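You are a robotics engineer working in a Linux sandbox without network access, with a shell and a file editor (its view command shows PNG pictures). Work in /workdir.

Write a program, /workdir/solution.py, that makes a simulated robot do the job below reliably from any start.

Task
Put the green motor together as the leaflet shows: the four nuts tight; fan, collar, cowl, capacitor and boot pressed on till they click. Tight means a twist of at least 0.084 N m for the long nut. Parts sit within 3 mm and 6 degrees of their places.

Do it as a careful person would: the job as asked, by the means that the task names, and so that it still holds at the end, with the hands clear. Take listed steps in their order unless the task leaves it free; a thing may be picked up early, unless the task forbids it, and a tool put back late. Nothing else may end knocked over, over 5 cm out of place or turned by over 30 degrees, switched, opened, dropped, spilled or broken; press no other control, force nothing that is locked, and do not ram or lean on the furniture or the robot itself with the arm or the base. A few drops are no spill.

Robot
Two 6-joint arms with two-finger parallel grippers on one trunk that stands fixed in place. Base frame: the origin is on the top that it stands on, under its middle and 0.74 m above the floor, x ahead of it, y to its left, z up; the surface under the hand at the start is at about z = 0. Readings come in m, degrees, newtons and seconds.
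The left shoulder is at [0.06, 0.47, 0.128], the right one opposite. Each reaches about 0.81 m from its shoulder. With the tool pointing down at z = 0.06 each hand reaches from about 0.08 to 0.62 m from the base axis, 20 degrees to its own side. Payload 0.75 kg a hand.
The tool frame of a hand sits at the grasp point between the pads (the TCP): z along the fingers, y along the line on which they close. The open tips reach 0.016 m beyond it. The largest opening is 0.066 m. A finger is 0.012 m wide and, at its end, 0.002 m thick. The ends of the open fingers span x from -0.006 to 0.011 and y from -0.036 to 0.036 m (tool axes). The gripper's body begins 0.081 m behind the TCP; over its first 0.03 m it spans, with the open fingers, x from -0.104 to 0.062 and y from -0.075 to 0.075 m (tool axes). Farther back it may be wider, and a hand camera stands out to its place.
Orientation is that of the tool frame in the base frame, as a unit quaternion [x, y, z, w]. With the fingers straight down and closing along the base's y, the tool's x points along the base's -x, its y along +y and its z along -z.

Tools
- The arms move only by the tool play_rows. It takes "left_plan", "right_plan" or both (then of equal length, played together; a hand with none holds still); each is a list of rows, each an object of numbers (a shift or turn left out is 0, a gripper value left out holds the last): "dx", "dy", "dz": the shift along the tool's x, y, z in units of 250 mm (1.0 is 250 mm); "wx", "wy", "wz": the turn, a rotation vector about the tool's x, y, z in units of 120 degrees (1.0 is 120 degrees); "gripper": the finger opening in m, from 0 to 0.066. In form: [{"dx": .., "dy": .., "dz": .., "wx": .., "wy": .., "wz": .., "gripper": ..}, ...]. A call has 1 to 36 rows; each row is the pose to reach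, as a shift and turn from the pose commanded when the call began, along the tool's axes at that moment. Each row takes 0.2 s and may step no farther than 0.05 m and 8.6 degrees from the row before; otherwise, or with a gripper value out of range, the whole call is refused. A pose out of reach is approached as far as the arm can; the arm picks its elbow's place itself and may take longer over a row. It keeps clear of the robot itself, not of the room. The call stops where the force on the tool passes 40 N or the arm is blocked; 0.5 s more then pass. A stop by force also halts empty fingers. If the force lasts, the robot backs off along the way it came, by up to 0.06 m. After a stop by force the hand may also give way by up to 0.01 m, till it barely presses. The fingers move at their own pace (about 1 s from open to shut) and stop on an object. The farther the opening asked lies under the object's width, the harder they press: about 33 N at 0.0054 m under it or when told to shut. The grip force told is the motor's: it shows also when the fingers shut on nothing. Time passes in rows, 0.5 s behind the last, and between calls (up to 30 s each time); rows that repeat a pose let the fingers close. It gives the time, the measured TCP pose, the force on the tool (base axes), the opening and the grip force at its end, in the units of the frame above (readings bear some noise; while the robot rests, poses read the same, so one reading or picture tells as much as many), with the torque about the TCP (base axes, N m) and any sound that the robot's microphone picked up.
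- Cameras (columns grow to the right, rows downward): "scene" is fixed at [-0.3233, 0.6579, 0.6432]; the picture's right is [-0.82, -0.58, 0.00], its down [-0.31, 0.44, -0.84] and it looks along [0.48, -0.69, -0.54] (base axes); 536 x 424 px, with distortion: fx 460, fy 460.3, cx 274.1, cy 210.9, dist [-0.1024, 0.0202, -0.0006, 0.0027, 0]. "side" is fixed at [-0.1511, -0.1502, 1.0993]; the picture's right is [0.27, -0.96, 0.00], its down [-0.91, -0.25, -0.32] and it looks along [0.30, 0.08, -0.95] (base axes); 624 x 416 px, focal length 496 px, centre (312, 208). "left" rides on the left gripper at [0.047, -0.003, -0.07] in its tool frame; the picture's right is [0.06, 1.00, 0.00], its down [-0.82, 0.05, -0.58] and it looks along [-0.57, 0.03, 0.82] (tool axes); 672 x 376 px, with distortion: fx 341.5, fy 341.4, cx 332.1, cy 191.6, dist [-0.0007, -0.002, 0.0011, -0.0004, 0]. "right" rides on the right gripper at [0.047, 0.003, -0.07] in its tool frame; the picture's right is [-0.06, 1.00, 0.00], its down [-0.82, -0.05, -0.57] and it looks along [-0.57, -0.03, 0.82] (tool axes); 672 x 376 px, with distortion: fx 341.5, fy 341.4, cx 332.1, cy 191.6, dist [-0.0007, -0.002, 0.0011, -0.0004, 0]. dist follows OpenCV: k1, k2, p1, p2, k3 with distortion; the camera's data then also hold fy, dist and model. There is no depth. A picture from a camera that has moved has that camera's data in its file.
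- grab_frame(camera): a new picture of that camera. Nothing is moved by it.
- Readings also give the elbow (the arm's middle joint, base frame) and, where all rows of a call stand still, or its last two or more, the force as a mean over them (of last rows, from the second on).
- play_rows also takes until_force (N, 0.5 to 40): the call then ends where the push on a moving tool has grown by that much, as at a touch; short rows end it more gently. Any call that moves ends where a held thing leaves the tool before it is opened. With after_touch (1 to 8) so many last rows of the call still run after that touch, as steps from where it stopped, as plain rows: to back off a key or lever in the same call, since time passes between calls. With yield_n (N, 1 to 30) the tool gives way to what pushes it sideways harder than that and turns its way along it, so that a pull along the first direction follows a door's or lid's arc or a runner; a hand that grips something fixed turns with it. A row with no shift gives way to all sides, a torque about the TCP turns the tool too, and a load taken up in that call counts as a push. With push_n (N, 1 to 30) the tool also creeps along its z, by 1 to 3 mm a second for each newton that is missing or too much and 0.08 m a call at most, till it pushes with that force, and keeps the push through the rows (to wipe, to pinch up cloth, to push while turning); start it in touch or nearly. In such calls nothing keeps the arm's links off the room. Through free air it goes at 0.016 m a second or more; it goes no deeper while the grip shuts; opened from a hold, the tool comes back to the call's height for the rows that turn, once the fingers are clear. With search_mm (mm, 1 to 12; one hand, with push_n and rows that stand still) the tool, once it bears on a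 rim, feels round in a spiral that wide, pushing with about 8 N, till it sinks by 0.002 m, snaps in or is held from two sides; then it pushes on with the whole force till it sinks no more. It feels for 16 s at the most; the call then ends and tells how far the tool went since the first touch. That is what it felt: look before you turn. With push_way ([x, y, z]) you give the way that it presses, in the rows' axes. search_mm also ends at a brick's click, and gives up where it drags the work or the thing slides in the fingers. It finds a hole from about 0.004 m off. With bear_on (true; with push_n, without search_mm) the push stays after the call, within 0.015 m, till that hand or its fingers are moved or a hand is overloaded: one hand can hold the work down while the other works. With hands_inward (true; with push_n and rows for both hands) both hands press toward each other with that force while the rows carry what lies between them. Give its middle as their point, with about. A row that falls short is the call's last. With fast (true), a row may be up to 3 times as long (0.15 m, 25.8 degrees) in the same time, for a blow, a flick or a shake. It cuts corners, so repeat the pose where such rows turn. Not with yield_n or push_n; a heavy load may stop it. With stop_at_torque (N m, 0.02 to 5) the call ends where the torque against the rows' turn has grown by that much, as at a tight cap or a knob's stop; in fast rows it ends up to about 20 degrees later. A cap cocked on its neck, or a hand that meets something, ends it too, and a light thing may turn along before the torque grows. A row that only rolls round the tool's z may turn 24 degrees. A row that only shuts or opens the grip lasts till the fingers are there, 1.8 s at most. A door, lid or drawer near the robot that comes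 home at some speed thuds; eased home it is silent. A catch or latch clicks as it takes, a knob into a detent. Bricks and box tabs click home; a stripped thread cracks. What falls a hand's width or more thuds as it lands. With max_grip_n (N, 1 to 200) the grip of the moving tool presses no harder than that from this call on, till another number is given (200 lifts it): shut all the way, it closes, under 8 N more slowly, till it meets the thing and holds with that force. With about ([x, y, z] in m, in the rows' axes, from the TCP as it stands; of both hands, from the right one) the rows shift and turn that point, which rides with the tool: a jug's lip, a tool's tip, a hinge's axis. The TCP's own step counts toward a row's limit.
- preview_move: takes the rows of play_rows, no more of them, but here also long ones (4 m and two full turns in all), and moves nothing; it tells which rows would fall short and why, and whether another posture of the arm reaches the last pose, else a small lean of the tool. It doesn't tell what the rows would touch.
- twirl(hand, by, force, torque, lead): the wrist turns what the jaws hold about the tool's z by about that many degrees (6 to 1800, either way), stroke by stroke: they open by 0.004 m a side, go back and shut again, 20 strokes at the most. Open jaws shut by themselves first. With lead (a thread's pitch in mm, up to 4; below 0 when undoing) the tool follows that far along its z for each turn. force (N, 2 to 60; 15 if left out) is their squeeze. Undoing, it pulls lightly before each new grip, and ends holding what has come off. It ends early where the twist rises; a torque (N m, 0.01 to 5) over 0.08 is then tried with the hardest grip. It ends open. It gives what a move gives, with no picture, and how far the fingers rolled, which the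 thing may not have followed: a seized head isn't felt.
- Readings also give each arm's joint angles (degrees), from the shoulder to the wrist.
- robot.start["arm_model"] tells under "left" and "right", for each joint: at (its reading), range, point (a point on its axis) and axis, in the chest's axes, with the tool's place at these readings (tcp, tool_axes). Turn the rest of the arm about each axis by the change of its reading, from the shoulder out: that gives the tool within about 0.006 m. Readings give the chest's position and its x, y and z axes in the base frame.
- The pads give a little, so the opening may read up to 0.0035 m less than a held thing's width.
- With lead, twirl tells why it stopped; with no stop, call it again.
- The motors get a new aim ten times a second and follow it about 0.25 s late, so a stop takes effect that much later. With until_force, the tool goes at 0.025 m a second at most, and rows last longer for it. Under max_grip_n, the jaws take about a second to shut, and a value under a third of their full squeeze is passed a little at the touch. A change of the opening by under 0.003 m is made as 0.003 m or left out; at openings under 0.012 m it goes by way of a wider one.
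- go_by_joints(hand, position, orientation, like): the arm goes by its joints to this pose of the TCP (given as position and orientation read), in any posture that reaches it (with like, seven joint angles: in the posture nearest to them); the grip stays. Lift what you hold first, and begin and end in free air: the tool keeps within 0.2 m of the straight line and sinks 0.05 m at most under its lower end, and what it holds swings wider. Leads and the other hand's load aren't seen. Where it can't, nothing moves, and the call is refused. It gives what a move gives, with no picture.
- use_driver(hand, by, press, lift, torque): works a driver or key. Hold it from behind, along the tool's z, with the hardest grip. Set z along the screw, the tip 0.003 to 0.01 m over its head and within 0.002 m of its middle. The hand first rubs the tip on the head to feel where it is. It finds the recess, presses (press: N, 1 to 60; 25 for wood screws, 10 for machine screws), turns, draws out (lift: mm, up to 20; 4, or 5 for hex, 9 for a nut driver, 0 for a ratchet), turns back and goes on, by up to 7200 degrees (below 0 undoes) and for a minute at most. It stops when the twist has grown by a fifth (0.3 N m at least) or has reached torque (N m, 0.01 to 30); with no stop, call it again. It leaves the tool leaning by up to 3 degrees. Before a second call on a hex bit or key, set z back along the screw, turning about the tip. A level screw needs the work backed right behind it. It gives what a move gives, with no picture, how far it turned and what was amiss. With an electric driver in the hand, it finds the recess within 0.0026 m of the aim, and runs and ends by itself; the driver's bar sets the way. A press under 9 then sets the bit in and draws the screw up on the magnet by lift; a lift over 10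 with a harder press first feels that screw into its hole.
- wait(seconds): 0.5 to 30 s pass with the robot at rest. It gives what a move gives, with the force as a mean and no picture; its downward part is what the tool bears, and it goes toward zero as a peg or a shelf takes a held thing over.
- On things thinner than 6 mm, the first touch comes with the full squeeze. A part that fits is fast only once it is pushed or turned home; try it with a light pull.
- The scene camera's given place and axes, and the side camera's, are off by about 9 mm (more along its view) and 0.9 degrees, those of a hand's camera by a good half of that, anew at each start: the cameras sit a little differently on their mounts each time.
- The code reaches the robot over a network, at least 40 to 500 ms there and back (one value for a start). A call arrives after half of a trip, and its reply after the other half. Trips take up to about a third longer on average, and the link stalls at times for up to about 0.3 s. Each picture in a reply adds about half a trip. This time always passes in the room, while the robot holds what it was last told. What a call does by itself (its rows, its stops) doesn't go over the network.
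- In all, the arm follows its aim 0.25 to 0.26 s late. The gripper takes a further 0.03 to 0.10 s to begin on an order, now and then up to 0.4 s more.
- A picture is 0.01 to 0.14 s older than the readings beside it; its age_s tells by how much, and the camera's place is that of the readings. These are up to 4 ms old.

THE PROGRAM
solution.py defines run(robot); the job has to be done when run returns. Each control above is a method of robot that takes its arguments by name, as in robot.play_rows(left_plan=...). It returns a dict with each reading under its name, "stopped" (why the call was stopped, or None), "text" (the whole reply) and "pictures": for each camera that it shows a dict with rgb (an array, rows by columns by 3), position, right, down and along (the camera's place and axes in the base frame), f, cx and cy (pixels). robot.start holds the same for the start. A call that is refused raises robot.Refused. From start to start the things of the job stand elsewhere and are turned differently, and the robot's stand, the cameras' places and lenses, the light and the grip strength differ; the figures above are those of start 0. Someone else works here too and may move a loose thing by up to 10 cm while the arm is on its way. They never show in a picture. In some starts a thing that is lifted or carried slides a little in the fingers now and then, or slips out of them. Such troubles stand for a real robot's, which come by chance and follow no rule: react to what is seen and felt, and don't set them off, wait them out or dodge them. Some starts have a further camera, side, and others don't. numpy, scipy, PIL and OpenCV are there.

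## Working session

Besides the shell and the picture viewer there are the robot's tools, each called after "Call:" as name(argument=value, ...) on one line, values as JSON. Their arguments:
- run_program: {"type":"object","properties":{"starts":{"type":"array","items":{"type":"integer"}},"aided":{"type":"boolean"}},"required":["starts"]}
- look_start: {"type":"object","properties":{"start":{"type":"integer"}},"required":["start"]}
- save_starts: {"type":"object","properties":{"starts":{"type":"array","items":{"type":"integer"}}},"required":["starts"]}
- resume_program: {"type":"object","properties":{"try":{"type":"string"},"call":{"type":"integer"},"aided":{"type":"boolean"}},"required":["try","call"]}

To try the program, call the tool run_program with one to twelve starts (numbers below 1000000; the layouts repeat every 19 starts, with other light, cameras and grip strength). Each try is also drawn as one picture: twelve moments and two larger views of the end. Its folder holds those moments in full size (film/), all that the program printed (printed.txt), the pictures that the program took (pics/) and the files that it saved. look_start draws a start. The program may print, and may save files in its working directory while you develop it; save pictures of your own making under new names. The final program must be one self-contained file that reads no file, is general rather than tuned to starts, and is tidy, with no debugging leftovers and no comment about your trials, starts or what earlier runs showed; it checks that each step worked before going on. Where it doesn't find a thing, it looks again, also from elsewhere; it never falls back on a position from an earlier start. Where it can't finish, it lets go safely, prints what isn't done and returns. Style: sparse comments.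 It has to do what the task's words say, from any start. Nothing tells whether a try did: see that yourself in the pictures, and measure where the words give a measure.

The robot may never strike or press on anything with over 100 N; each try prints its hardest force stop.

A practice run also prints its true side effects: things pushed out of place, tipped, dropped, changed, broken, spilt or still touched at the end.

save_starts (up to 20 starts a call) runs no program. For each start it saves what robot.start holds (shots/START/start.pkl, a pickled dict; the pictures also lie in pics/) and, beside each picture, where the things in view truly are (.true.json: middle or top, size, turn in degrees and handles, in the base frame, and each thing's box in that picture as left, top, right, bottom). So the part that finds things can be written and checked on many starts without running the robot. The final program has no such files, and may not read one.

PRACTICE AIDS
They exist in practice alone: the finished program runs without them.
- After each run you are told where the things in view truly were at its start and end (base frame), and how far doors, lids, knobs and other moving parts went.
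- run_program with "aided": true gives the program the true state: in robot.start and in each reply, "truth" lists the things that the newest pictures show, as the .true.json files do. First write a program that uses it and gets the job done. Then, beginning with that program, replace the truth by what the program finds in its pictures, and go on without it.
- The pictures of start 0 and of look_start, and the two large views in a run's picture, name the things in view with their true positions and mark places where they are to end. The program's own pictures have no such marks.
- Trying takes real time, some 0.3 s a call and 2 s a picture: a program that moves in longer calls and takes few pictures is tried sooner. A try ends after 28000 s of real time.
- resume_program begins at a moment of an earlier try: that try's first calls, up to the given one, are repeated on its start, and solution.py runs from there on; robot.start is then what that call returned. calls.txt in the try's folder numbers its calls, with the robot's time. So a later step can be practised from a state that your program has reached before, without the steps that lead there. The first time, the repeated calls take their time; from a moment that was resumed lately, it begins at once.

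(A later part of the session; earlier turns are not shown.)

```bash
cd /workdir; ls -la . src dev runs v 2>/dev/null | head -120; cat src/*.py
```

```text
.:
total 44
drwxr-xr-x  9 agent agent 4096 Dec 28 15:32 .
drwxr-xr-x 22 root  root  4096 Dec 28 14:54 ..
drwxr-xr-x  2 agent agent 4096 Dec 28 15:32 dev
drwxr-xr-x  2 agent agent 4096 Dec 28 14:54 pics
drwxr-xr-x 11 agent agent 4096 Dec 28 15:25 runs
drwxr-xr-x 21 agent agent 4096 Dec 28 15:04 shots
-rw-r--r--  1 agent agent 5983 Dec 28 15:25 solution.py
drwxr-xr-x  2 agent agent 4096 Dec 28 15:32 src
drwxr-xr-x  3 agent agent 4096 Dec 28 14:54 start0
drwxr-xr-x  2 agent agent 4096 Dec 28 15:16 v

dev:
total 28716
drwxr-xr-x 2 agent agent     4096 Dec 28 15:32 .
drwxr-xr-x 9 agent agent     4096 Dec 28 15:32 ..
-rw-r--r-- 1 agent agent     2446 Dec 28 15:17 ba.py
-rw-r--r-- 1 agent agent 29087159 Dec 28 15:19 ba004.pkl
-rw-r--r-- 1 agent agent     4002 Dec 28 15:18 ba2.py
-rw-r--r-- 1 agent agent     1183 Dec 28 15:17 cam.py
-rw-r--r-- 1 agent agent      723 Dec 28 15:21 crop.py
-rw-r--r-- 1 agent agent      767 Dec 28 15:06 e1.py
-rw-r--r-- 1 agent agent     2573 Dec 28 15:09 e2.py
-rw-r--r-- 1 agent agent     2464 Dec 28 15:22 e3.py
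-rw-r--r-- 1 agent agent     1674 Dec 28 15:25 e4.py
-rw-r--r-- 1 agent agent     3397 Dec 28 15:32 fing.py
-rw-r--r-- 1 agent agent     1574 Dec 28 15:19 kfit.py
-rw-r--r-- 1 agent agent     2016 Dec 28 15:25 kin.py
-rw-r--r-- 1 agent agent     4309 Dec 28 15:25 lib.py
-rw-r--r-- 1 agent agent     2293 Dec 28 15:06 lib0.py
-rw-r--r-- 1 agent agent     2247 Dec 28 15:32 load.py
-rw-r--r-- 1 agent agent      692 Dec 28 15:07 mont.py
-rw-r--r-- 1 agent agent     1221 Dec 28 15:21 ortho.py
-rw-r--r-- 1 agent agent      591 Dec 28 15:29 t.py
-rw-r--r-- 1 agent agent     1397 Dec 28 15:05 tab.py
-rw-r--r-- 1 agent agent   222001 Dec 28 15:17 tracks.pkl
-rw-r--r-- 1 agent agent     1099 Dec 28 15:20 tri.py

runs:
total 44
drwxr-xr-x 11 agent agent 4096 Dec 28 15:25 .
drwxr-xr-x  9 agent agent 4096 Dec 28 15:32 ..
drwxr-xr-x  3 agent agent 4096 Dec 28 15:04 002_start1
drwxr-xr-x  4 agent agent 4096 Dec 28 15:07 003_start0
drwxr-xr-x  4 agent agent 4096 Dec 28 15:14 004_start0
drwxr-xr-x  4 agent agent 4096 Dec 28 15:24 005_start0
drwxr-xr-x  4 agent agent 4096 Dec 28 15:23 005_start14
drwxr-xr-x  4 agent agent 4096 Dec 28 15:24 005_start2
drwxr-xr-x  4 agent agent 4096 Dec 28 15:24 005_start7
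drwxr-xr-x  4 agent agent 4096 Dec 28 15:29 006_start0
drwxr-xr-x  4 agent agent 4096 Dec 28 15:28 006_start14

src:
total 32
drwxr-xr-x 2 agent agent 4096 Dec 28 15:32 .
drwxr-xr-x 9 agent agent 4096 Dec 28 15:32 ..
-rw-r--r-- 1 agent agent 5124 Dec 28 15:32 a_base.py
-rw-r--r-- 1 agent agent 5304 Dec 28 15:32 b_shapes.py
-rw-r--r-- 1 agent agent 8175 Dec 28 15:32 d_view.py

v:
total 20912
drwxr-xr-x 2 agent agent    4096 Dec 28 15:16 .
drwxr-xr-x 9 agent agent    4096 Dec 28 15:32 ..
-rw-r--r-- 1 agent agent 1370921 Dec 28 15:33 a.png
-rw-r--r-- 1 agent agent 3894970 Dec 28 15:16 b.png
-rw-r--r-- 1 agent agent 3054485 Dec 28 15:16 c.png
-rw-r--r-- 1 agent agent 3090499 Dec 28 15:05 scene0.png
-rw-r--r-- 1 agent agent 3089905 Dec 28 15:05 scene1.png
-rw-r--r-- 1 agent agent  317732 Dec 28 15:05 scene2.png
-rw-r--r-- 1 agent agent 3098794 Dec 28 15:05 side0.png
-rw-r--r-- 1 agent agent 3098582 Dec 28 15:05 side1.png
-rw-r--r-- 1 agent agent  373806 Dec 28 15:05 side2.png
"""Puts the green motor together with two arms and their hand cameras.

Lengths are in mm and angles in degrees; poses are 4 x 4 matrices in the base frame.
"""
import itertools

import cv2
import numpy as np
from scipy.spatial import ConvexHull
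from scipy.spatial.transform import Rotation

cv2.setNumThreads(1)
norm = np.linalg.norm
UP = np.array([0.0, 0.0, 1.0])
SIDES = ("left", "right")


class Trouble(Exception):
    """A step that could not be done."""


# ---------------------------------------------------------------- geometry

def unit(v):
    v = np.asarray(v, float)
    return v / np.maximum(norm(v, axis=-1, keepdims=True), 1e-12)


def turn(vector):
    return cv2.Rodrigues(np.radians(np.asarray(vector, float)))[0]


def turn_of(matrix):
    return np.degrees(Rotation.from_matrix(matrix).as_rotvec())


def rx(angle):
    c, s = np.cos(np.radians(angle)), np.sin(np.radians(angle))
    return np.array([[1, 0, 0], [0, c, -s], [0, s, c]])


def ry(angle):
    c, s = np.cos(np.radians(angle)), np.sin(np.radians(angle))
    return np.array([[c, 0, s], [0, 1, 0], [-s, 0, c]])


def rz(angle):
    c, s = np.cos(np.radians(angle)), np.sin(np.radians(angle))
    return np.array([[c, -s, 0], [s, c, 0], [0, 0, 1]])


def pose(place=(0, 0, 0), axes=None):
    matrix = np.eye(4)
    matrix[:3, 3] = place
    if axes is not None:
        matrix[:3, :3] = axes
    return matrix


def inverse(matrix):
    return pose(-matrix[:3, :3].T @ matrix[:3, 3], matrix[:3, :3].T)


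def carry(matrix, points):
    return np.asarray(points, float) @ matrix[:3, :3].T + matrix[:3, 3]


def shifted(matrix, by):
    return pose(matrix[:3, 3] + by, matrix[:3, :3])


def nudged(matrix, step):
    """The pose after a shift and a turn, both in its own axes."""
    return matrix @ pose(step[:3], turn(step[3:]))


def step_between(start, end):
    relative = inverse(start) @ end
    return np.r_[relative[:3, 3], turn_of(relative[:3, :3])]


def cross_matrix(v):
    return np.array([[0, -v[2], v[1]], [v[2], 0, -v[0]], [-v[1], v[0], 0]])


def transfer(matrix):
    """Maps a small step in a frame's axes to the same motion in its parent's axes."""
    axes = matrix[:3, :3]
    out = np.zeros((6, 6))
    out[:3, :3] = out[3:, 3:] = axes
    out[:3, 3:] = np.radians(cross_matrix(matrix[:3, 3]) @ axes)
    return out


def heading(v):
    return np.degrees(np.arctan2(v[1], v[0]))


def wrap(angle, period=360.0):
    return (angle + period / 2) % period - period / 2


def lean_of(matrix):
    return np.degrees(np.arccos(np.clip(matrix[2, 2], -1, 1)))


def around(radius, angles, z=0.0):
    a = np.radians(np.asarray(angles, float))
    return np.stack([radius * np.cos(a), radius * np.sin(a), z + 0 * a], -1)


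# ---------------------------------------------------------------- kinematics

UPPER_ARM = np.array([59.55, 0.0, 300.0])
FOREARM = 300.0
HAND = 199.7
LIMITS = np.array([[-175, 175], [-104, 70], [2, 178], [-175, 175], [-105, 126], [-175, 175.0]])
TOOL_AXES = np.array([[0.0, 0, 1], [0, 1, 0], [-1, 0, 0]])
DOWN = np.diag([-1.0, 1.0, -1.0])


class Chain:
    """The joints of one arm."""

    def __init__(self, shoulder, mirrored):
        self.shoulder = np.asarray(shoulder, float)
        self.sign = -1.0 if mirrored else 1.0

    def frames(self, q):
        m = self.sign
        waist = rz(m * q[0])
        elbow = self.shoulder + waist @ ry(q[1]) @ UPPER_ARM
        forearm = waist @ ry(q[1] + q[2] - 90)
        wrist = elbow + FOREARM * forearm[:, 0]
        hand = forearm @ rx(m * q[3]) @ ry(q[4])
        tool = pose(wrist + HAND * hand[:, 0], hand @ rx(m * q[5]) @ TOOL_AXES)
        points = np.array([self.shoulder, self.shoulder, elbow, wrist, wrist, wrist])
        axes = np.array([m * UP, waist[:, 1], waist[:, 1], m * forearm[:, 0], hand[:, 1], m * hand[:, 0]])
        return tool, points, axes

    def tool(self, q):
        return self.frames(q)[0]

    def jacobian(self, q):
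        """Shift and turn of the tool, in base axes, for one degree of each joint."""
        tool, points, axes = self.frames(q)
        return np.hstack([np.radians(np.cross(axes, tool[:3, 3] - points)), axes]).T

    def joints(self, tool):
        """Elbow-up joint angles for a pose; beyond its reach the arm is just stretched."""
        wrist = tool[:3, 3] - HAND * tool[:3, 2] - self.shoulder
        upper = norm(UPPER_ARM)
        span = np.clip(norm(wrist), 20.0, upper + FOREARM - 1e-6)
        rise = np.degrees(np.arctan2(wrist[2], norm(wrist[:2])))
        a = np.degrees(np.arccos((upper ** 2 + span ** 2 - FOREARM ** 2) / (2 * upper * span)))
        b = np.degrees(np.arccos((FOREARM ** 2 + span ** 2 - upper ** 2) / (2 * FOREARM * span)))
        waist = heading(wrist)
        lift = 90 - rise - a - heading(UPPER_ARM[[2, 0]])
        rest = (rz(waist) @ ry(b - rise)).T @ tool[:3, :3] @ TOOL_AXES.T
        bend = np.degrees(np.arccos(np.clip(rest[0, 0], -1, 1)))
        twist = heading([-rest[2, 0], rest[1, 0]])
        roll = heading([rest[0, 2], rest[0, 1]])
        m = self.sign
        return np.array([m * waist, lift, b - rise - lift + 90, m * twist, bend, m * roll])


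# ---------------------------------------------------------------- shapes

class Lathe:
    """A turned solid. The profile runs from below outward, up and back inward.

    Corners that carry a third value show as a line even where they are no outline.
    """

    def __init__(self, *profile, at=(0, 0), seen=True):
        self.at = np.array([at[0], at[1], 0.0])
        self.corners = np.array([p[:2] for p in profile], float)
        self.sharp = np.array([len(p) > 2 for p in profile])
        self.runs = np.roll(self.corners, -1, 0) - self.corners
        self.normals = unit(self.runs[:, ::-1] * [1, -1])
        self.seen = seen

    def lines(self, eye, gap):
        """Points, tangents and outward directions of what the eye would see as lines."""
        eye = eye - self.at
        found = []
        for i, (r, z) in enumerate(self.corners):
            before, after = self.normals[i - 1], self.normals[i]
            if r > 0:
                angles = np.linspace(0, 360, int(np.clip(2 * np.pi * r / gap, 14, 90)), endpoint=False)
                out = around(1, angles)
                facing = [n[0] * (out @ eye - r) + n[1] * (eye[2] - z) > 0 for n in (before, after)]
                keep = facing[0] | facing[1] if self.sharp[i] else facing[0] ^ facing[1]
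                middle = unit(before + after)
                found.append([(r * out + z * UP)[keep], around(1, angles + 90)[keep],
                              (middle[0] * out + middle[1] * UP)[keep]])
            length = norm(self.runs[i])
            if after[0] > 0.2 and length > 1.2 * gap:
                cosine = (r - after[1] * (eye[2] - z) / after[0]) / max(norm(eye[:2]), 1e-6)
                if abs(cosine) < 1:
                    count = int(min(length / gap, 24))
                    along = self.corners[i] + np.outer((np.arange(count) + 0.5) / count, self.runs[i])
                    for way in (-1, 1):
                        out = around(1, heading(eye) + way * np.degrees(np.arccos(cosine)))
                        basis = np.array([out, UP])
                        found.append([along @ basis, np.tile(unit(self.runs[i]) @ basis, (count, 1)),
                                      np.tile(after @ basis, (count, 1))])
        points, tangents, outward = (np.vstack(column) for column in zip(*found))
        return points + self.at, tangents, outward

    def hides(self, points, eye):
        p, d = (points - self.at)[:, None], (eye - points)[:, None]
        (r, z), (dr, dz) = self.corners.T, self.runs.T
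        dz = np.where(dz == 0, 1e-3, dz)
        u, v = (p[..., 2] - z) / dz, d[..., 2] / dz
        r0, r1 = r + u * dr, v * dr
        a = (d[..., :2] ** 2).sum(-1) - r1 ** 2
        b = (d[..., :2] * p[..., :2]).sum(-1) - r0 * r1
        square = b * b - a * ((p[..., :2] ** 2).sum(-1) - r0 ** 2)
        hit = np.zeros(square.shape, bool)
        for way in (-1, 1):
            t = (way * np.sqrt(np.abs(square)) - b) / np.where(a == 0, 1e-9, a)
            hit |= (square > 0) & (t > 0) & (t < 1) & (np.abs(u + t * v - 0.5) <= 0.5)
        return hit.any(1)


class Block:
    """A convex solid, given by its corners."""

    def __init__(self, corners, seen=True):
        hull = ConvexHull(np.asarray(corners, float))
        self.planes = hull.equations
        self.edges = []
        for i, neighbours in enumerate(hull.neighbors):
            for k, j in enumerate(neighbours):
                if j > i and self.planes[i, :3] @ self.planes[j, :3] < 0.999:
                    ends = hull.points[np.delete(hull.simplices[i], k)]
                    self.edges.append((ends, self.planes[[i, j]]))
        self.seen = seen

    def lines(self, eye, gap):
        found = [[np.zeros((0, 3))] * 3]
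        for (start, end), planes in self.edges:
            if (planes[:, :3] @ eye + planes[:, 3] > 0).any():
                count = int(min(norm(end - start) / gap, 24))
                share = (np.arange(count) + 1) / (count + 1)
                found.append([start + np.outer(share, end - start), np.tile(unit(end - start), (count, 1)),
                              np.tile(unit(planes[:, :3].sum(0)), (count, 1))])
        return tuple(np.vstack(column) for column in zip(*found))

    def hides(self, points, eye):
        height = points @ self.planes[:, :3].T + self.planes[:, 3]
        slope = (eye - points) @ self.planes[:, :3].T
        t = -height / np.where(slope == 0, 1e-9, slope)
        return np.where(slope < 0, t, 0).max(1).clip(0) < np.where(slope >= 0, t, 1).min(1).clip(None, 1)


def prism(corners, low, high, seen=True):
    return Block([(x, y, z) for x, y, *_ in corners for z in (low, high)], seen)


def box(half_x, half_y, low, high, seen=True):
    return prism([(a * half_x, b * half_y) for a in (-1, 1) for b in (-1, 1)], low, high, seen)


def outline(solids, eye, gap):
    """The lines of these solids that they do not hide themselves."""
    found = [s.lines(eye, gap) for s in solids if s.seen]
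    points, tangents, outward = (np.vstack(column) for column in zip(*found))
    keep = ~hidden(solids, points + 0.15 * outward, eye)
    return points[keep], tangents[keep], outward[keep]


def hidden(solids, points, eye):
    out = np.zeros(len(points), bool)
    for solid in solids:
        out |= solid.hides(points, eye)
    return out


# ---------------------------------------------------------------- pictures

class View:
    """One picture with its lens. Points are given in the camera's own frame."""

    def __init__(self, picture):
        self.rgb = np.asarray(picture["rgb"])
        self.image = cv2.GaussianBlur(self.rgb.astype(np.float32), (0, 0), 0.7)
        self.size = np.array(self.rgb.shape[1::-1])
        self.focal = np.array([picture["f"], picture.get("fy", picture["f"])], float)
        self.centre = np.array([picture["cx"], picture["cy"]], float)
        self.lens = np.array(picture.get("dist", [0] * 5), float)
        axes = np.array([picture["right"], picture["down"], picture["along"]], float).T
        self.told = pose(1000 * np.asarray(picture["position"]), Rotation.from_matrix(axes).as_matrix())
        self.camera = self.told
        self.screens = []

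    def bend(self, flat):
        x, y = flat[..., 0], flat[..., 1]
        k1, k2, p1, p2, k3 = self.lens
        r = np.minimum(x * x + y * y, 2.0)
        gain = 1 + r * (k1 + r * (k2 + r * k3))
        return np.stack([x * gain + 2 * p1 * x * y + p2 * (r + 2 * x * x),
                         y * gain + p1 * (r + 2 * y * y) + 2 * p2 * x * y], -1)

    def project(self, points):
        return self.bend(points[..., :2] / np.maximum(points[..., 2:], 1e-3)) * self.focal + self.centre

    def pixels(self, points):
        """Where points of the base frame show."""
        return self.project(carry(inverse(self.camera), points))

    def rays(self, pixels):
        bent = (np.asarray(pixels, float) - self.centre) / self.focal
        flat = bent
        for _ in range(6):
            flat = flat + bent - self.bend(flat)
        return unit(np.concatenate([flat, np.ones_like(flat[..., :1])], -1)) @ self.camera[:3, :3].T

    def on_level(self, pixels, z):
        rays, eye = self.rays(pixels), self.camera[:3, 3]
        return eye + rays * (z - eye[2]) / np.minimum(rays[..., 2:], -1e-3)

    def inside(self, pixels, margin=3):
        return ((pixels > margin) & (pixels < self.size - 1 - margin)).all(-1)

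    def sample(self, pixels):
        grid = np.asarray(pixels, np.float32)
        grid = grid[None] if grid.ndim == 2 else grid
        values = cv2.remap(self.image, grid[..., 0], grid[..., 1], cv2.INTER_LINEAR, borderMode=cv2.BORDER_REPLICATE)
        return values.reshape(np.shape(pixels)[:-1] + (3,))

    def screened(self, points):
        """Which of these points of the camera's frame lie behind the fingers or what they hold."""
        out = np.zeros(len(points), bool)
        for solids, place in self.screens:
            back = inverse(place)
            out |= hidden(solids, carry(back, points), back[:3, 3])
        return out

    def edges(self, pixels, normals, reach):
        """Offsets along the normals at which the colour changes, and how strongly."""
        steps = np.arange(-reach - 1.5, reach + 1.6, 0.5)
        line = pixels[:, None] + steps[None, :, None] * normals[:, None]
        beside = (normals[:, ::-1] * [1, -1])[:, None]
        profile = sum(self.sample(line + k * beside) for k in (-1, 0, 1)) / 3
        change = profile[:, 2:] - profile[:, :-2]
        grey = change.mean(-1)
        strength = np.sqrt(grey ** 2 + 2 * ((change - grey[..., None]) ** 2).sum(-1))
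        low, mid, high = strength[:, :-2], strength[:, 1:-1], strength[:, 2:]
        peak = (mid > low) & (mid >= high) & (mid > 1.5)
        offsets = steps[2:-2] + 0.25 * (low - high) / np.minimum(low - 2 * mid + high, -1e-6)
        return np.where(peak, offsets, 0), np.where(peak, mid, 0)


class Fit:
    """A shape fitted to the edges of a picture.

    place is its pose in the camera's frame; spread is the covariance of a step in its own axes.
    """

    def __init__(self, view, solids, place, spread, reach=5.0, others=(), swell=0.25):
        self.view, self.solids, self.others = view, solids, others
        self.guess, self.place = place, place
        self.score, self.count, self.error = 0.0, 0, 9.0
        self.information, self.pull = np.zeros((6, 6)), np.zeros(6)
        prior = np.zeros((7, 7))
        prior[:6, :6] = np.linalg.inv(spread + 1e-6 * np.eye(6))
        prior[6, 6] = swell ** -2
        self.swell = 0.0
        while self.settle(prior, reach) and reach > 1.6:
            reach = max(1.6, 0.6 * reach)

    def visible(self):
        view, eye = self.view, inverse(self.place)[:3, 3]
        points, tangents, outward = outline(self.solids, eye, 3.5 * norm(eye) / view.focal[0])
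        seen = carry(self.place, points)
        pixels = view.project(seen)
        along = unit(view.project(carry(self.place, points + 0.1 * tangents)) - pixels)
        normals = along[:, ::-1] * [1, -1]
        side = ((view.project(carry(self.place, points + 0.1 * outward)) - pixels) * normals).sum(1)
        normals *= np.where(side < 0, -1, 1)[:, None]
        keep = view.inside(pixels) & (seen[:, 2] > 10) & ~view.screened(seen)
        for solids, place in self.others:
            back = inverse(place)
            keep &= ~hidden(solids, carry(back, points + 0.15 * outward), carry(back, eye))
        return points[keep], pixels[keep], normals[keep]

    def settle(self, prior, reach):
        points, pixels, normals = self.visible()
        self.points, self.normals, self.count = points, normals, len(points)
        if self.count < 10:
            self.score = 0.0
            return False
        offsets, strength = self.view.edges(pixels, normals, reach + 1)
        merit = strength / (strength + 8)
        nudges = np.eye(6) * 0.05
        slopes = np.array([((self.view.project(carry(nudged(self.place, n), points)) - pixels) * normals).sum(1)
                           for n in nudges]).T / 0.05
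        slopes = np.c_[slopes, np.ones(self.count)]
        start = np.r_[step_between(self.guess, self.place), 0]
        step = np.r_[np.zeros(6), self.swell]
        share = min(1.0, 40 / self.count) / 0.5 ** 2
        for width in reach * np.array([0.7, 0.6, 0.5, 0.45, 0.45]):
            miss = offsets - (slopes @ step)[:, None]
            likely = merit * np.exp(-0.5 * (miss / width) ** 2)
            best = np.arange(self.count), likely.argmax(1)
            weight = share * likely[best] / (likely[best] + 0.15)
            normal = slopes.T @ (weight[:, None] * slopes)
            pull = slopes.T @ (weight * offsets[best])
            step = np.linalg.solve(normal + prior, pull - prior @ start)
        self.miss = offsets[best] - slopes @ step
        self.found = pixels + offsets[best][:, None] * normals
        self.hits = (np.abs(self.miss) < 0.9) & (strength[best] > 2.5)
        self.score = float(np.mean(np.where(self.hits, strength[best] / (strength[best] + 2), 0)))
        self.error = float(np.sqrt(np.average(self.miss ** 2, weights=weight + 1e-9)))
        self.place, self.swell = nudged(self.place, step[:6]), step[6]
        pull = pull - normal[:, :6] @ step[:6]
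        gain = normal[:6, 6] / (normal[6, 6] + prior[6, 6])
        self.information = normal[:6, :6] - np.outer(gain, normal[6, :6])
        self.pull = pull[:6] - gain * pull[6]
        return True


def slide(view, solids, place, reach, others=()):
    """The pose, moved across the line of sight to where the shape's lines meet most edges."""
    probe = Fit.__new__(Fit)
    probe.view, probe.solids, probe.place, probe.others = view, solids, place, others
    points, pixels, normals = probe.visible()
    if len(points) < 10:
        return place
    offsets, strength = view.edges(pixels, normals, 1.4 * reach)
    bins = np.arange(-1.4 * reach, 1.4 * reach + 0.1, 0.5)
    merit = (strength / (strength + 8))[:, None] * np.exp(-0.5 * ((offsets[:, None] - bins[:, None]) / 1.0) ** 2)
    merit = merit.max(2)
    moves = np.mgrid[-reach:reach + 0.1:1.0, -reach:reach + 0.1:1.0].reshape(2, -1).T
    index = np.clip(np.rint((moves @ normals.T - bins[0]) / 0.5).astype(int), 0, len(bins) - 1)
    total = merit[np.arange(len(points)), index].mean(1) * (1 - 0.05 * (moves ** 2).sum(1) / reach ** 2)
    depth = np.median(carry(place, points)[:, 2])
    return shifted(place, np.r_[moves[total.argmax()] * depth / view.focal, 0])
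```

```bash
cd /workdir; cat dev/load.py dev/cam.py dev/fing.py dev/mont.py dev/crop.py; cat dev/lib.py
```

```text
import glob,os,pickle,json,sys
exec(compile(''.join(open(f).read() for f in sorted(glob.glob('/workdir/src/[a-y]_*.py'))),'src','exec'))
np.set_printoptions(precision=2, suppress=True, linewidth=200)
def reading(d,s): return pose(1000*np.array(d[s+'_position']),Rotation.from_quat(d[s+'_orientation']).as_matrix())
def draw(view,items,sc=3,pad=20,gamma=0.75,box=None):
    "items: (solids, place in camera frame) or Fit"
    P=[]
    for it in items:
        if isinstance(it,Fit): f=it
        else:
            f=Fit.__new__(Fit); f.view,f.solids,f.place,f.others=view,it[0],it[1],(); f.hits=None
        if getattr(f,'hits',None) is not None and len(f.hits)==len(f.points):
            px=view.project(carry(f.place,f.points)); P+=[(p,(0,255,0) if h else (0,0,255)) for p,h in zip(px,f.hits)]
        else: P+=[(p,(0,255,255)) for p in f.visible()[1]]
    A=np.array([p for p,_ in P]) if P else np.array([[0,0],[671,375]])
    lo=np.maximum(A.min(0)-pad,0).astype(int); hi=np.minimum(A.max(0)+pad,view.size).astype(int)
    if box is not None: lo,hi=np.array(box[:2]),np.array(box[2:])
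    if sc>20: sc=sc/(hi-lo).max()
    im=(255*(view.rgb[lo[1]:hi[1],lo[0]:hi[0],::-1]/255.)**gamma).astype(np.uint8); im=cv2.resize(im,None,fx=sc,fy=sc,interpolation=cv2.INTER_CUBIC)
    for p,c in P: cv2.circle(im,tuple(int(v) for v in ((p-lo+0.5)*sc-0.5)*16),16 if sc>1.5 else 10,c,-1,cv2.LINE_AA,4)
    return im[::-1,::-1].copy()
def tile(ims,cols,out='/workdir/v/a.png',labels=None):
    h=max(i.shape[0] for i in ims); w=max(i.shape[1] for i in ims)
    ims=[cv2.copyMakeBorder(i,0,h-i.shape[0],0,w-i.shape[1],0) for i in ims]
    for i,l in zip(ims,labels or []): cv2.putText(i,str(l),(3,13),0,0.45,(0,0,0),3); cv2.putText(i,str(l),(3,13),0,0.45,(0,255,255),1)
    while len(ims)%cols: ims.append(np.zeros_like(ims[0]))
    cv2.imwrite(out,np.vstack([np.hstack(ims[i:i+cols]) for i in range(0,len(ims),cols)]))
def oldviews(run):
    log=pickle.load(open(f'/workdir/runs/{run}/log.pkl','rb')); out={}; last=None
    for e in log:
        if e[0]=='play': last=e[-1]
        if e[0]=='snap':
            v=View(e[3]['pictures'][e[1]]); v.side=e[1]; v.d=last; v.width=1000*last[e[1]+'_grip_width']; v.truth=e[3].get('truth'); out[e[2]]=v
    return out
import numpy as np, cv2, pickle
from scipy.spatial.transform import Rotation as Rot
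class Cam:
    def __init__(s,pic):
        s.c=np.array(pic['position'],float); M=np.array([pic['right'],pic['down'],pic['along']],float).T
        u,_,v=np.linalg.svd(M); s.R=u@v
        s.f=np.array([pic['f'],pic.get('fy',pic['f'])]); s.o=np.array([pic['cx'],pic['cy']]); s.k=np.array(pic.get('dist',[0]*5),float)
        s.rgb=pic['rgb']
    def moved(s,c,R):
        o=object.__new__(Cam); o.__dict__.update(s.__dict__); o.c=c; o.R=R; return o
    def bend(s,u):
        x,y=u[...,0],u[...,1]; r=np.minimum(x*x+y*y,4); k=s.k
        g=1+r*(k[0]+r*(k[1]+r*k[4]))
        return np.stack([x*g+2*k[2]*x*y+k[3]*(r+2*x*x),y*g+k[2]*(r+2*y*y)+2*k[3]*x*y],-1)
    def pix(s,P):
        X=(np.asarray(P,float)-s.c)@s.R
        return s.bend(X[...,:2]/np.maximum(X[...,2:],1e-4))*s.f+s.o
    def ray(s,uv):
        t=(np.asarray(uv,float)-s.o)/s.f; u=t.copy()
        for _ in range(6): u=u+t-s.bend(u)
        d=np.concatenate([u,np.ones(u.shape[:-1]+(1,))],-1)@s.R.T
        return d/np.linalg.norm(d,axis=-1,keepdims=True)
    def hit(s,uv,z):
        d=s.ray(uv); return s.c+d*((z-s.c[2])/d[...,2:])
exec(open('dev/load.py').read())
from scipy.optimize import least_squares
# nominal camera in the tool frame
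def mount(side):
    s=1 if side=='right' else -1
    c=np.array([47,3*s,-70.]); along=unit(np.array([-0.5736,-0.0335*s,0.8185])); right=unit([-0.0595*s,0.9982,0]); right=unit(right-along*(right@along))
    return pose(c,np.array([right,np.cross(along,right),along]).T)
S=[]
for run in ('005_start0','005_start2','005_start7'):
    V=oldviews(run)
    for s in SIDES: S.append((run,s,[V[f'{s}_{k}'] for k in ('s0','s1','s2','s3','s4')]))
for st in range(19):
    d=pickle.load(open(f'shots/{st}/start.pkl','rb'))
    if st in (0,2,7): continue
    for s in SIDES:
        v=View(d['pictures'][s]); v.width=1000*d[s+'_grip_width']; S.append((st,s,[v]))
def contour(v):
    g=v.image.max(2); m=cv2.morphologyEx((g<np.percentile(g[330:370,:40],60)*1.0+38).astype(np.uint8),cv2.MORPH_OPEN,np.ones((3,3)))
    return m
# V0 near back, V1 near tip, V2 far tip, V3 far back ; y counted from the pad
G=np.array([[12,14,-20],[5,0.5,16],[-5,0,16],[-11,1.5,-35.]])
def pts(G,w,T):
    out=[]
    for sg in (-1,1):
        for a,b,lo,hi,n in ((1,0,.08,.8,14),(1,2,.15,.85,8),(2,3,.06,.9,14)):
            t=np.linspace(lo,hi,n)[:,None]; P=G[a]+t*(G[b]-G[a]); Q=P+0.01*(G[b]-G[a])
            for X in (P,Q): X[:,1]=sg*(X[:,1]+w/2)
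            out.append((carry(inverse(T),P),carry(inverse(T),Q),np.full(n,(1 if (a,b)==(1,0) else -1)*sg)))
    return [np.concatenate(x) for x in zip(*out)]
def meas(v,G,T,reach):
    P,Q,sg=pts(G,v.width,T); p=v.project(P); t=unit(v.project(Q)-p); n=t[:,::-1]*[1,-1]*sg[:,None]
    steps=np.arange(-reach-1,reach+1.1,0.5); prof=v.sample(p[:,None]+steps[None,:,None]*n[:,None]).mean(-1)
    d=(prof[:,2:]-prof[:,:-2])*(prof[:,:-2]<110)/(prof[:,:-2]+20); k=d[:,1:-1].argmax(1)+1; i=np.arange(len(p))
    d=prof[:,2:]-prof[:,:-2]
    for _ in range(2): k=np.clip(k+np.argmax([d[i,k-1],d[i,k],d[i,k+1]],0)-1,1,d.shape[1]-2)
    lo,mi,hi=d[i,k-1],d[i,k],d[i,k+1]; off=steps[1:-1][k]+np.clip(0.25*(lo-hi)/np.minimum(lo-2*mi+hi,-1e-6),-.5,.5)
    return p+off[:,None]*n,n,(mi>6)&v.inside(p)&(v.width>5)
off=np.zeros((len(S),3))
for i,(r,s,vs) in enumerate(S):
    for reach in (60,30,15):
        q,n,ok=meas(vs[0],G,shifted(mount(s),off[i]),reach)
        off[i]=least_squares(lambda x:((vs[0].project(pts(G,66,shifted(mount(s),x))[0])-q)*n).sum(1)*ok,off[i],loss='cauchy',f_scale=3).x
for reach in (14,6,3):
    M=[[meas(v,G,shifted(mount(s),off[i]),reach) for v in vs] for i,(r,s,vs) in enumerate(S)]
    def res(x):
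        g=x[:12].reshape(4,3); o=x[12:].reshape(-1,3); out=[]
        for i,(r,s,vs) in enumerate(S):
            for v,(q,n,ok) in zip(vs,M[i]): out.append(((v.project(pts(g,v.width,shifted(mount(s),o[i]))[0])-q)*n).sum(1)*ok)
        return np.r_[np.concatenate(out),o.mean(0)*10,g[0,2]+20,g[3,2]+35,(g[1,2]-g[2,2])*3]
    r=least_squares(res,np.r_[G.ravel(),off.ravel()],loss='cauchy',f_scale=0.7,max_nfev=12); G=r.x[:12].reshape(4,3); off=r.x[12:].reshape(-1,3)
    print(G,np.median(np.abs(r.fun[r.fun!=0])))
print(off[:6],off.std(0),np.abs(off).max(0))
ims=[]
for i,k in ((1,0),(2,2),(3,3),(4,1)):
    v=S[i][2][k]; im=(255*(v.rgb[:,:,::-1]/255.)**0.6).astype(np.uint8)
    for p in v.project(pts(G,v.width,shifted(mount(S[i][1]),off[i]))[0]): cv2.circle(im,(int(p[0]*16),int(p[1]*16)),16,(0,255,0),-1,cv2.LINE_AA,4)
    ims.append(im)
tile(ims,2)
import sys,cv2,numpy as np,os
# mont.py out cols scale rot files...
out,cols,sc,rot=sys.argv[1],int(sys.argv[2]),float(sys.argv[3]),int(sys.argv[4])
ims=[]
for f in sys.argv[5:]:
    im=cv2.imread(f)
    if rot: im=im[::-1,::-1]
    im=cv2.resize(im,None,fx=sc,fy=sc,interpolation=cv2.INTER_CUBIC if sc>1 else cv2.INTER_AREA)
    cv2.putText(im,os.path.basename(f)[:-4],(4,14),0,0.5,(0,255,255),1); ims.append(im)
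h=max(i.shape[0] for i in ims); w=max(i.shape[1] for i in ims)
ims=[cv2.copyMakeBorder(i,0,h-i.shape[0],0,w-i.shape[1],0) for i in ims]
while len(ims)%cols: ims.append(np.zeros_like(ims[0]))
cv2.imwrite(out,np.vstack([np.hstack(ims[i:i+cols]) for i in range(0,len(ims),cols)]))
import sys,cv2,numpy as np
# crop.py out cols scale file:u,v,w,h ...   (pixels of the turned picture)
out,cols,sc=sys.argv[1],int(sys.argv[2]),float(sys.argv[3]); ims=[]
for a in sys.argv[4:]:
    f,b=a.split(':'); u,v,w,h=map(int,b.split(','))
    im=cv2.imread(f)[::-1,::-1]; im=cv2.copyMakeBorder(im,200,200,200,200,0)[200+v-h//2:200+v+h//2,200+u-w//2:200+u+w//2]
    ims.append(cv2.resize(im,None,fx=sc,fy=sc,interpolation=cv2.INTER_CUBIC))
h=max(i.shape[0] for i in ims); w=max(i.shape[1] for i in ims)
ims=[cv2.copyMakeBorder(i,0,h-i.shape[0],0,w-i.shape[1],0) for i in ims]
while len(ims)%cols: ims.append(np.zeros_like(ims[0]))
cv2.imwrite(out,np.vstack([np.hstack(ims[i:i+cols]) for i in range(0,len(ims),cols)]))
import numpy as np, cv2, pickle, os, sys, time
from scipy.spatial.transform import Rotation as Rot
np.set_printoptions(precision=4, suppress=True, linewidth=160)
DOWN=np.array([[-1.,0,0],[0,1,0],[0,0,-1]])
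def Rz(a): return Rot.from_euler('z',a,degrees=True).as_matrix()
def Ry(a): return Rot.from_euler('y',a,degrees=True).as_matrix()
def Rx(a): return Rot.from_euler('x',a,degrees=True).as_matrix()
LOG=[]
class Arm:
    def __init__(s,robot,side):
        s.r=robot; s.side=side; s.take(robot.start); s.cp=s.p.copy(); s.cR=s.R.copy()
    def take(s,d):
        s.d=d
        s.p=np.array(d[s.side+'_position']); s.R=Rot.from_quat(d[s.side+'_orientation']).as_matrix()
        s.F=np.array(d[s.side+'_contact_force']); s.w=d[s.side+'_grip_width']; s.q=np.array(d[s.side+'_joint angles'])
    def rows(s,poses,grip=None):
        out=[]
        for p,R in poses:
            t=s.cR.T@(p-s.cp)/0.25; w=np.degrees(Rot.from_matrix(s.cR.T@R).as_rotvec())/120
            row=dict(zip(('dx','dy','dz','wx','wy','wz'),map(float,[*t,*w])))
            if grip is not None: row['gripper']=grip
            out.append(row)
        return out
    def play(s,poses,grip=None,**kw):
        d=s.r.play_rows(**{s.side+'_plan':s.rows(poses,grip)},**kw)
        s.take(d); s.cp,s.cR=poses[-1][0].copy(),poses[-1][1].copy()
        LOG.append(('play',s.side,s.cp,s.cR,grip,kw,{k:v for k,v in d.items() if k!='pictures'}))
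        return d
    def go(s,p,R=None,grip=None,step=0.04,hold=1,**kw):
        p=np.array(p,float); R=s.cR if R is None else R
        rv=Rot.from_matrix(s.cR.T@R).as_rotvec()
        n=int(max(1,np.ceil(np.linalg.norm(p-s.cp)/step),np.ceil(np.degrees(np.linalg.norm(rv))/8)))
        poses=[(s.cp+(p-s.cp)*k/n, s.cR@Rot.from_rotvec(rv*k/n).as_matrix()) for k in range(1,n+1)]+[(p,R)]*hold
        while poses:
            d=s.play(poses[:36],grip,**kw); poses=poses[36:]
            if d['stopped']: print('stopped',d['stopped']); break
        return d
    def err(s): return (s.p-s.cp)*1000, np.degrees(Rot.from_matrix(s.R@s.cR.T).as_rotvec())
def snap(robot,cam,name):
    d=robot.grab_frame(camera=cam)
    pic=d['pictures'][cam]
    cv2.imwrite(name+'.png',pic['rgb'][:,:,::-1])
    LOG.append(('snap',cam,name,d))
    return d
def dump(): pickle.dump(LOG,open('log.pkl','wb'))
E0=np.array([[0.,0,1],[0,1,0],[-1,0,0]])
LIM=np.array([[-175,175],[-104,70],[2,178],[-175,175],[-105,126],[-175,175.]])
def shoulder(side): return np.array([0.06,0.47 if side=='left' else -0.47,0.128])
def fk(side,q,L=0.1997):
    m=-1 if side=='left' else 1
    A=Rz(m*q[0]); p=shoulder(side)+A@Ry(q[1])@[0.05955,0,0.3]
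    A=A@Ry(q[1]+q[2]-90); p=p+A@[0.3,0,0]
    A=A@Rx(m*q[3])@Ry(q[4])@Rx(m*q[5]); p=p+A@[L,0,0]
    return p,A@E0
def ik(side,p,R,L=0.1997):
    m=-1 if side=='left' else 1
    w=p-R[:,2]*L-shoulder(side)
    a0=np.degrees(np.arctan2(w[1],w[0])); r=np.hypot(w[0],w[1]); D=np.linalg.norm(w); U=np.hypot(0.05955,0.3)
    if D>U+0.3+0.002: return None
    D=min(D,U+0.3-1e-6)
    el=np.degrees(np.arctan2(w[2],r)); a=np.degrees(np.arccos((U*U+D*D-0.09)/(2*U*D))); b=np.degrees(np.arccos((0.09+D*D-U*U)/(0.6*D)))
    q1=90-(el+a)-np.degrees(np.arctan2(0.05955,0.3)); q2=-(el-b)-q1+90
    M=(Rz(a0)@Ry(q1+q2-90)).T@R@E0.T
    e=Rot.from_matrix(M).as_euler('XYX',degrees=True)
    return np.array([m*a0,q1,q2,m*e[0],e[1],m*e[2]])
def q6(q): return np.delete(np.array(q,float),2)
def ok(side,p,R):
    q=ik(side,np.array(p,float),R)
    return q is not None and np.all(q>LIM[:,0]+2) and np.all(q<LIM[:,1]-2) and q[2]>16
def radial(side,p): 
    v=np.array(p)[:2]-shoulder(side)[:2]; return np.degrees(np.arctan2(v[1],v[0]))
def orient(side,p,roll=0,tilt=0,lean=0):
    a=radial(side,p); return Rz(a)@Ry(-tilt)@Rx(lean)@Rz(roll)@DOWN
def jgo(A,p,R,grip=None,hold=2):
    qa=ik(A.side,A.cp,A.cR); qb=ik(A.side,np.array(p,float),R)
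    assert ok(A.side,p,R),(p,qb)
    n=1
    while True:
        ps=[fk(A.side,qa+(qb-qa)*k/n) for k in range(n+1)]
        if all(np.linalg.norm(a[0]-b[0])<0.04 and Rot.from_matrix(a[1].T@b[1]).magnitude()<np.radians(8.2) for a,b in zip(ps,ps[1:])): break
        n+=1
    ps=ps[1:]+[ps[-1]]*hold
    while ps:
        d=A.play(ps[:36],grip); ps=ps[36:]
        if d['stopped']: print('stopped',d['stopped'])
        for k in d:
            if 'reach' in k: print(k,d[k])
```

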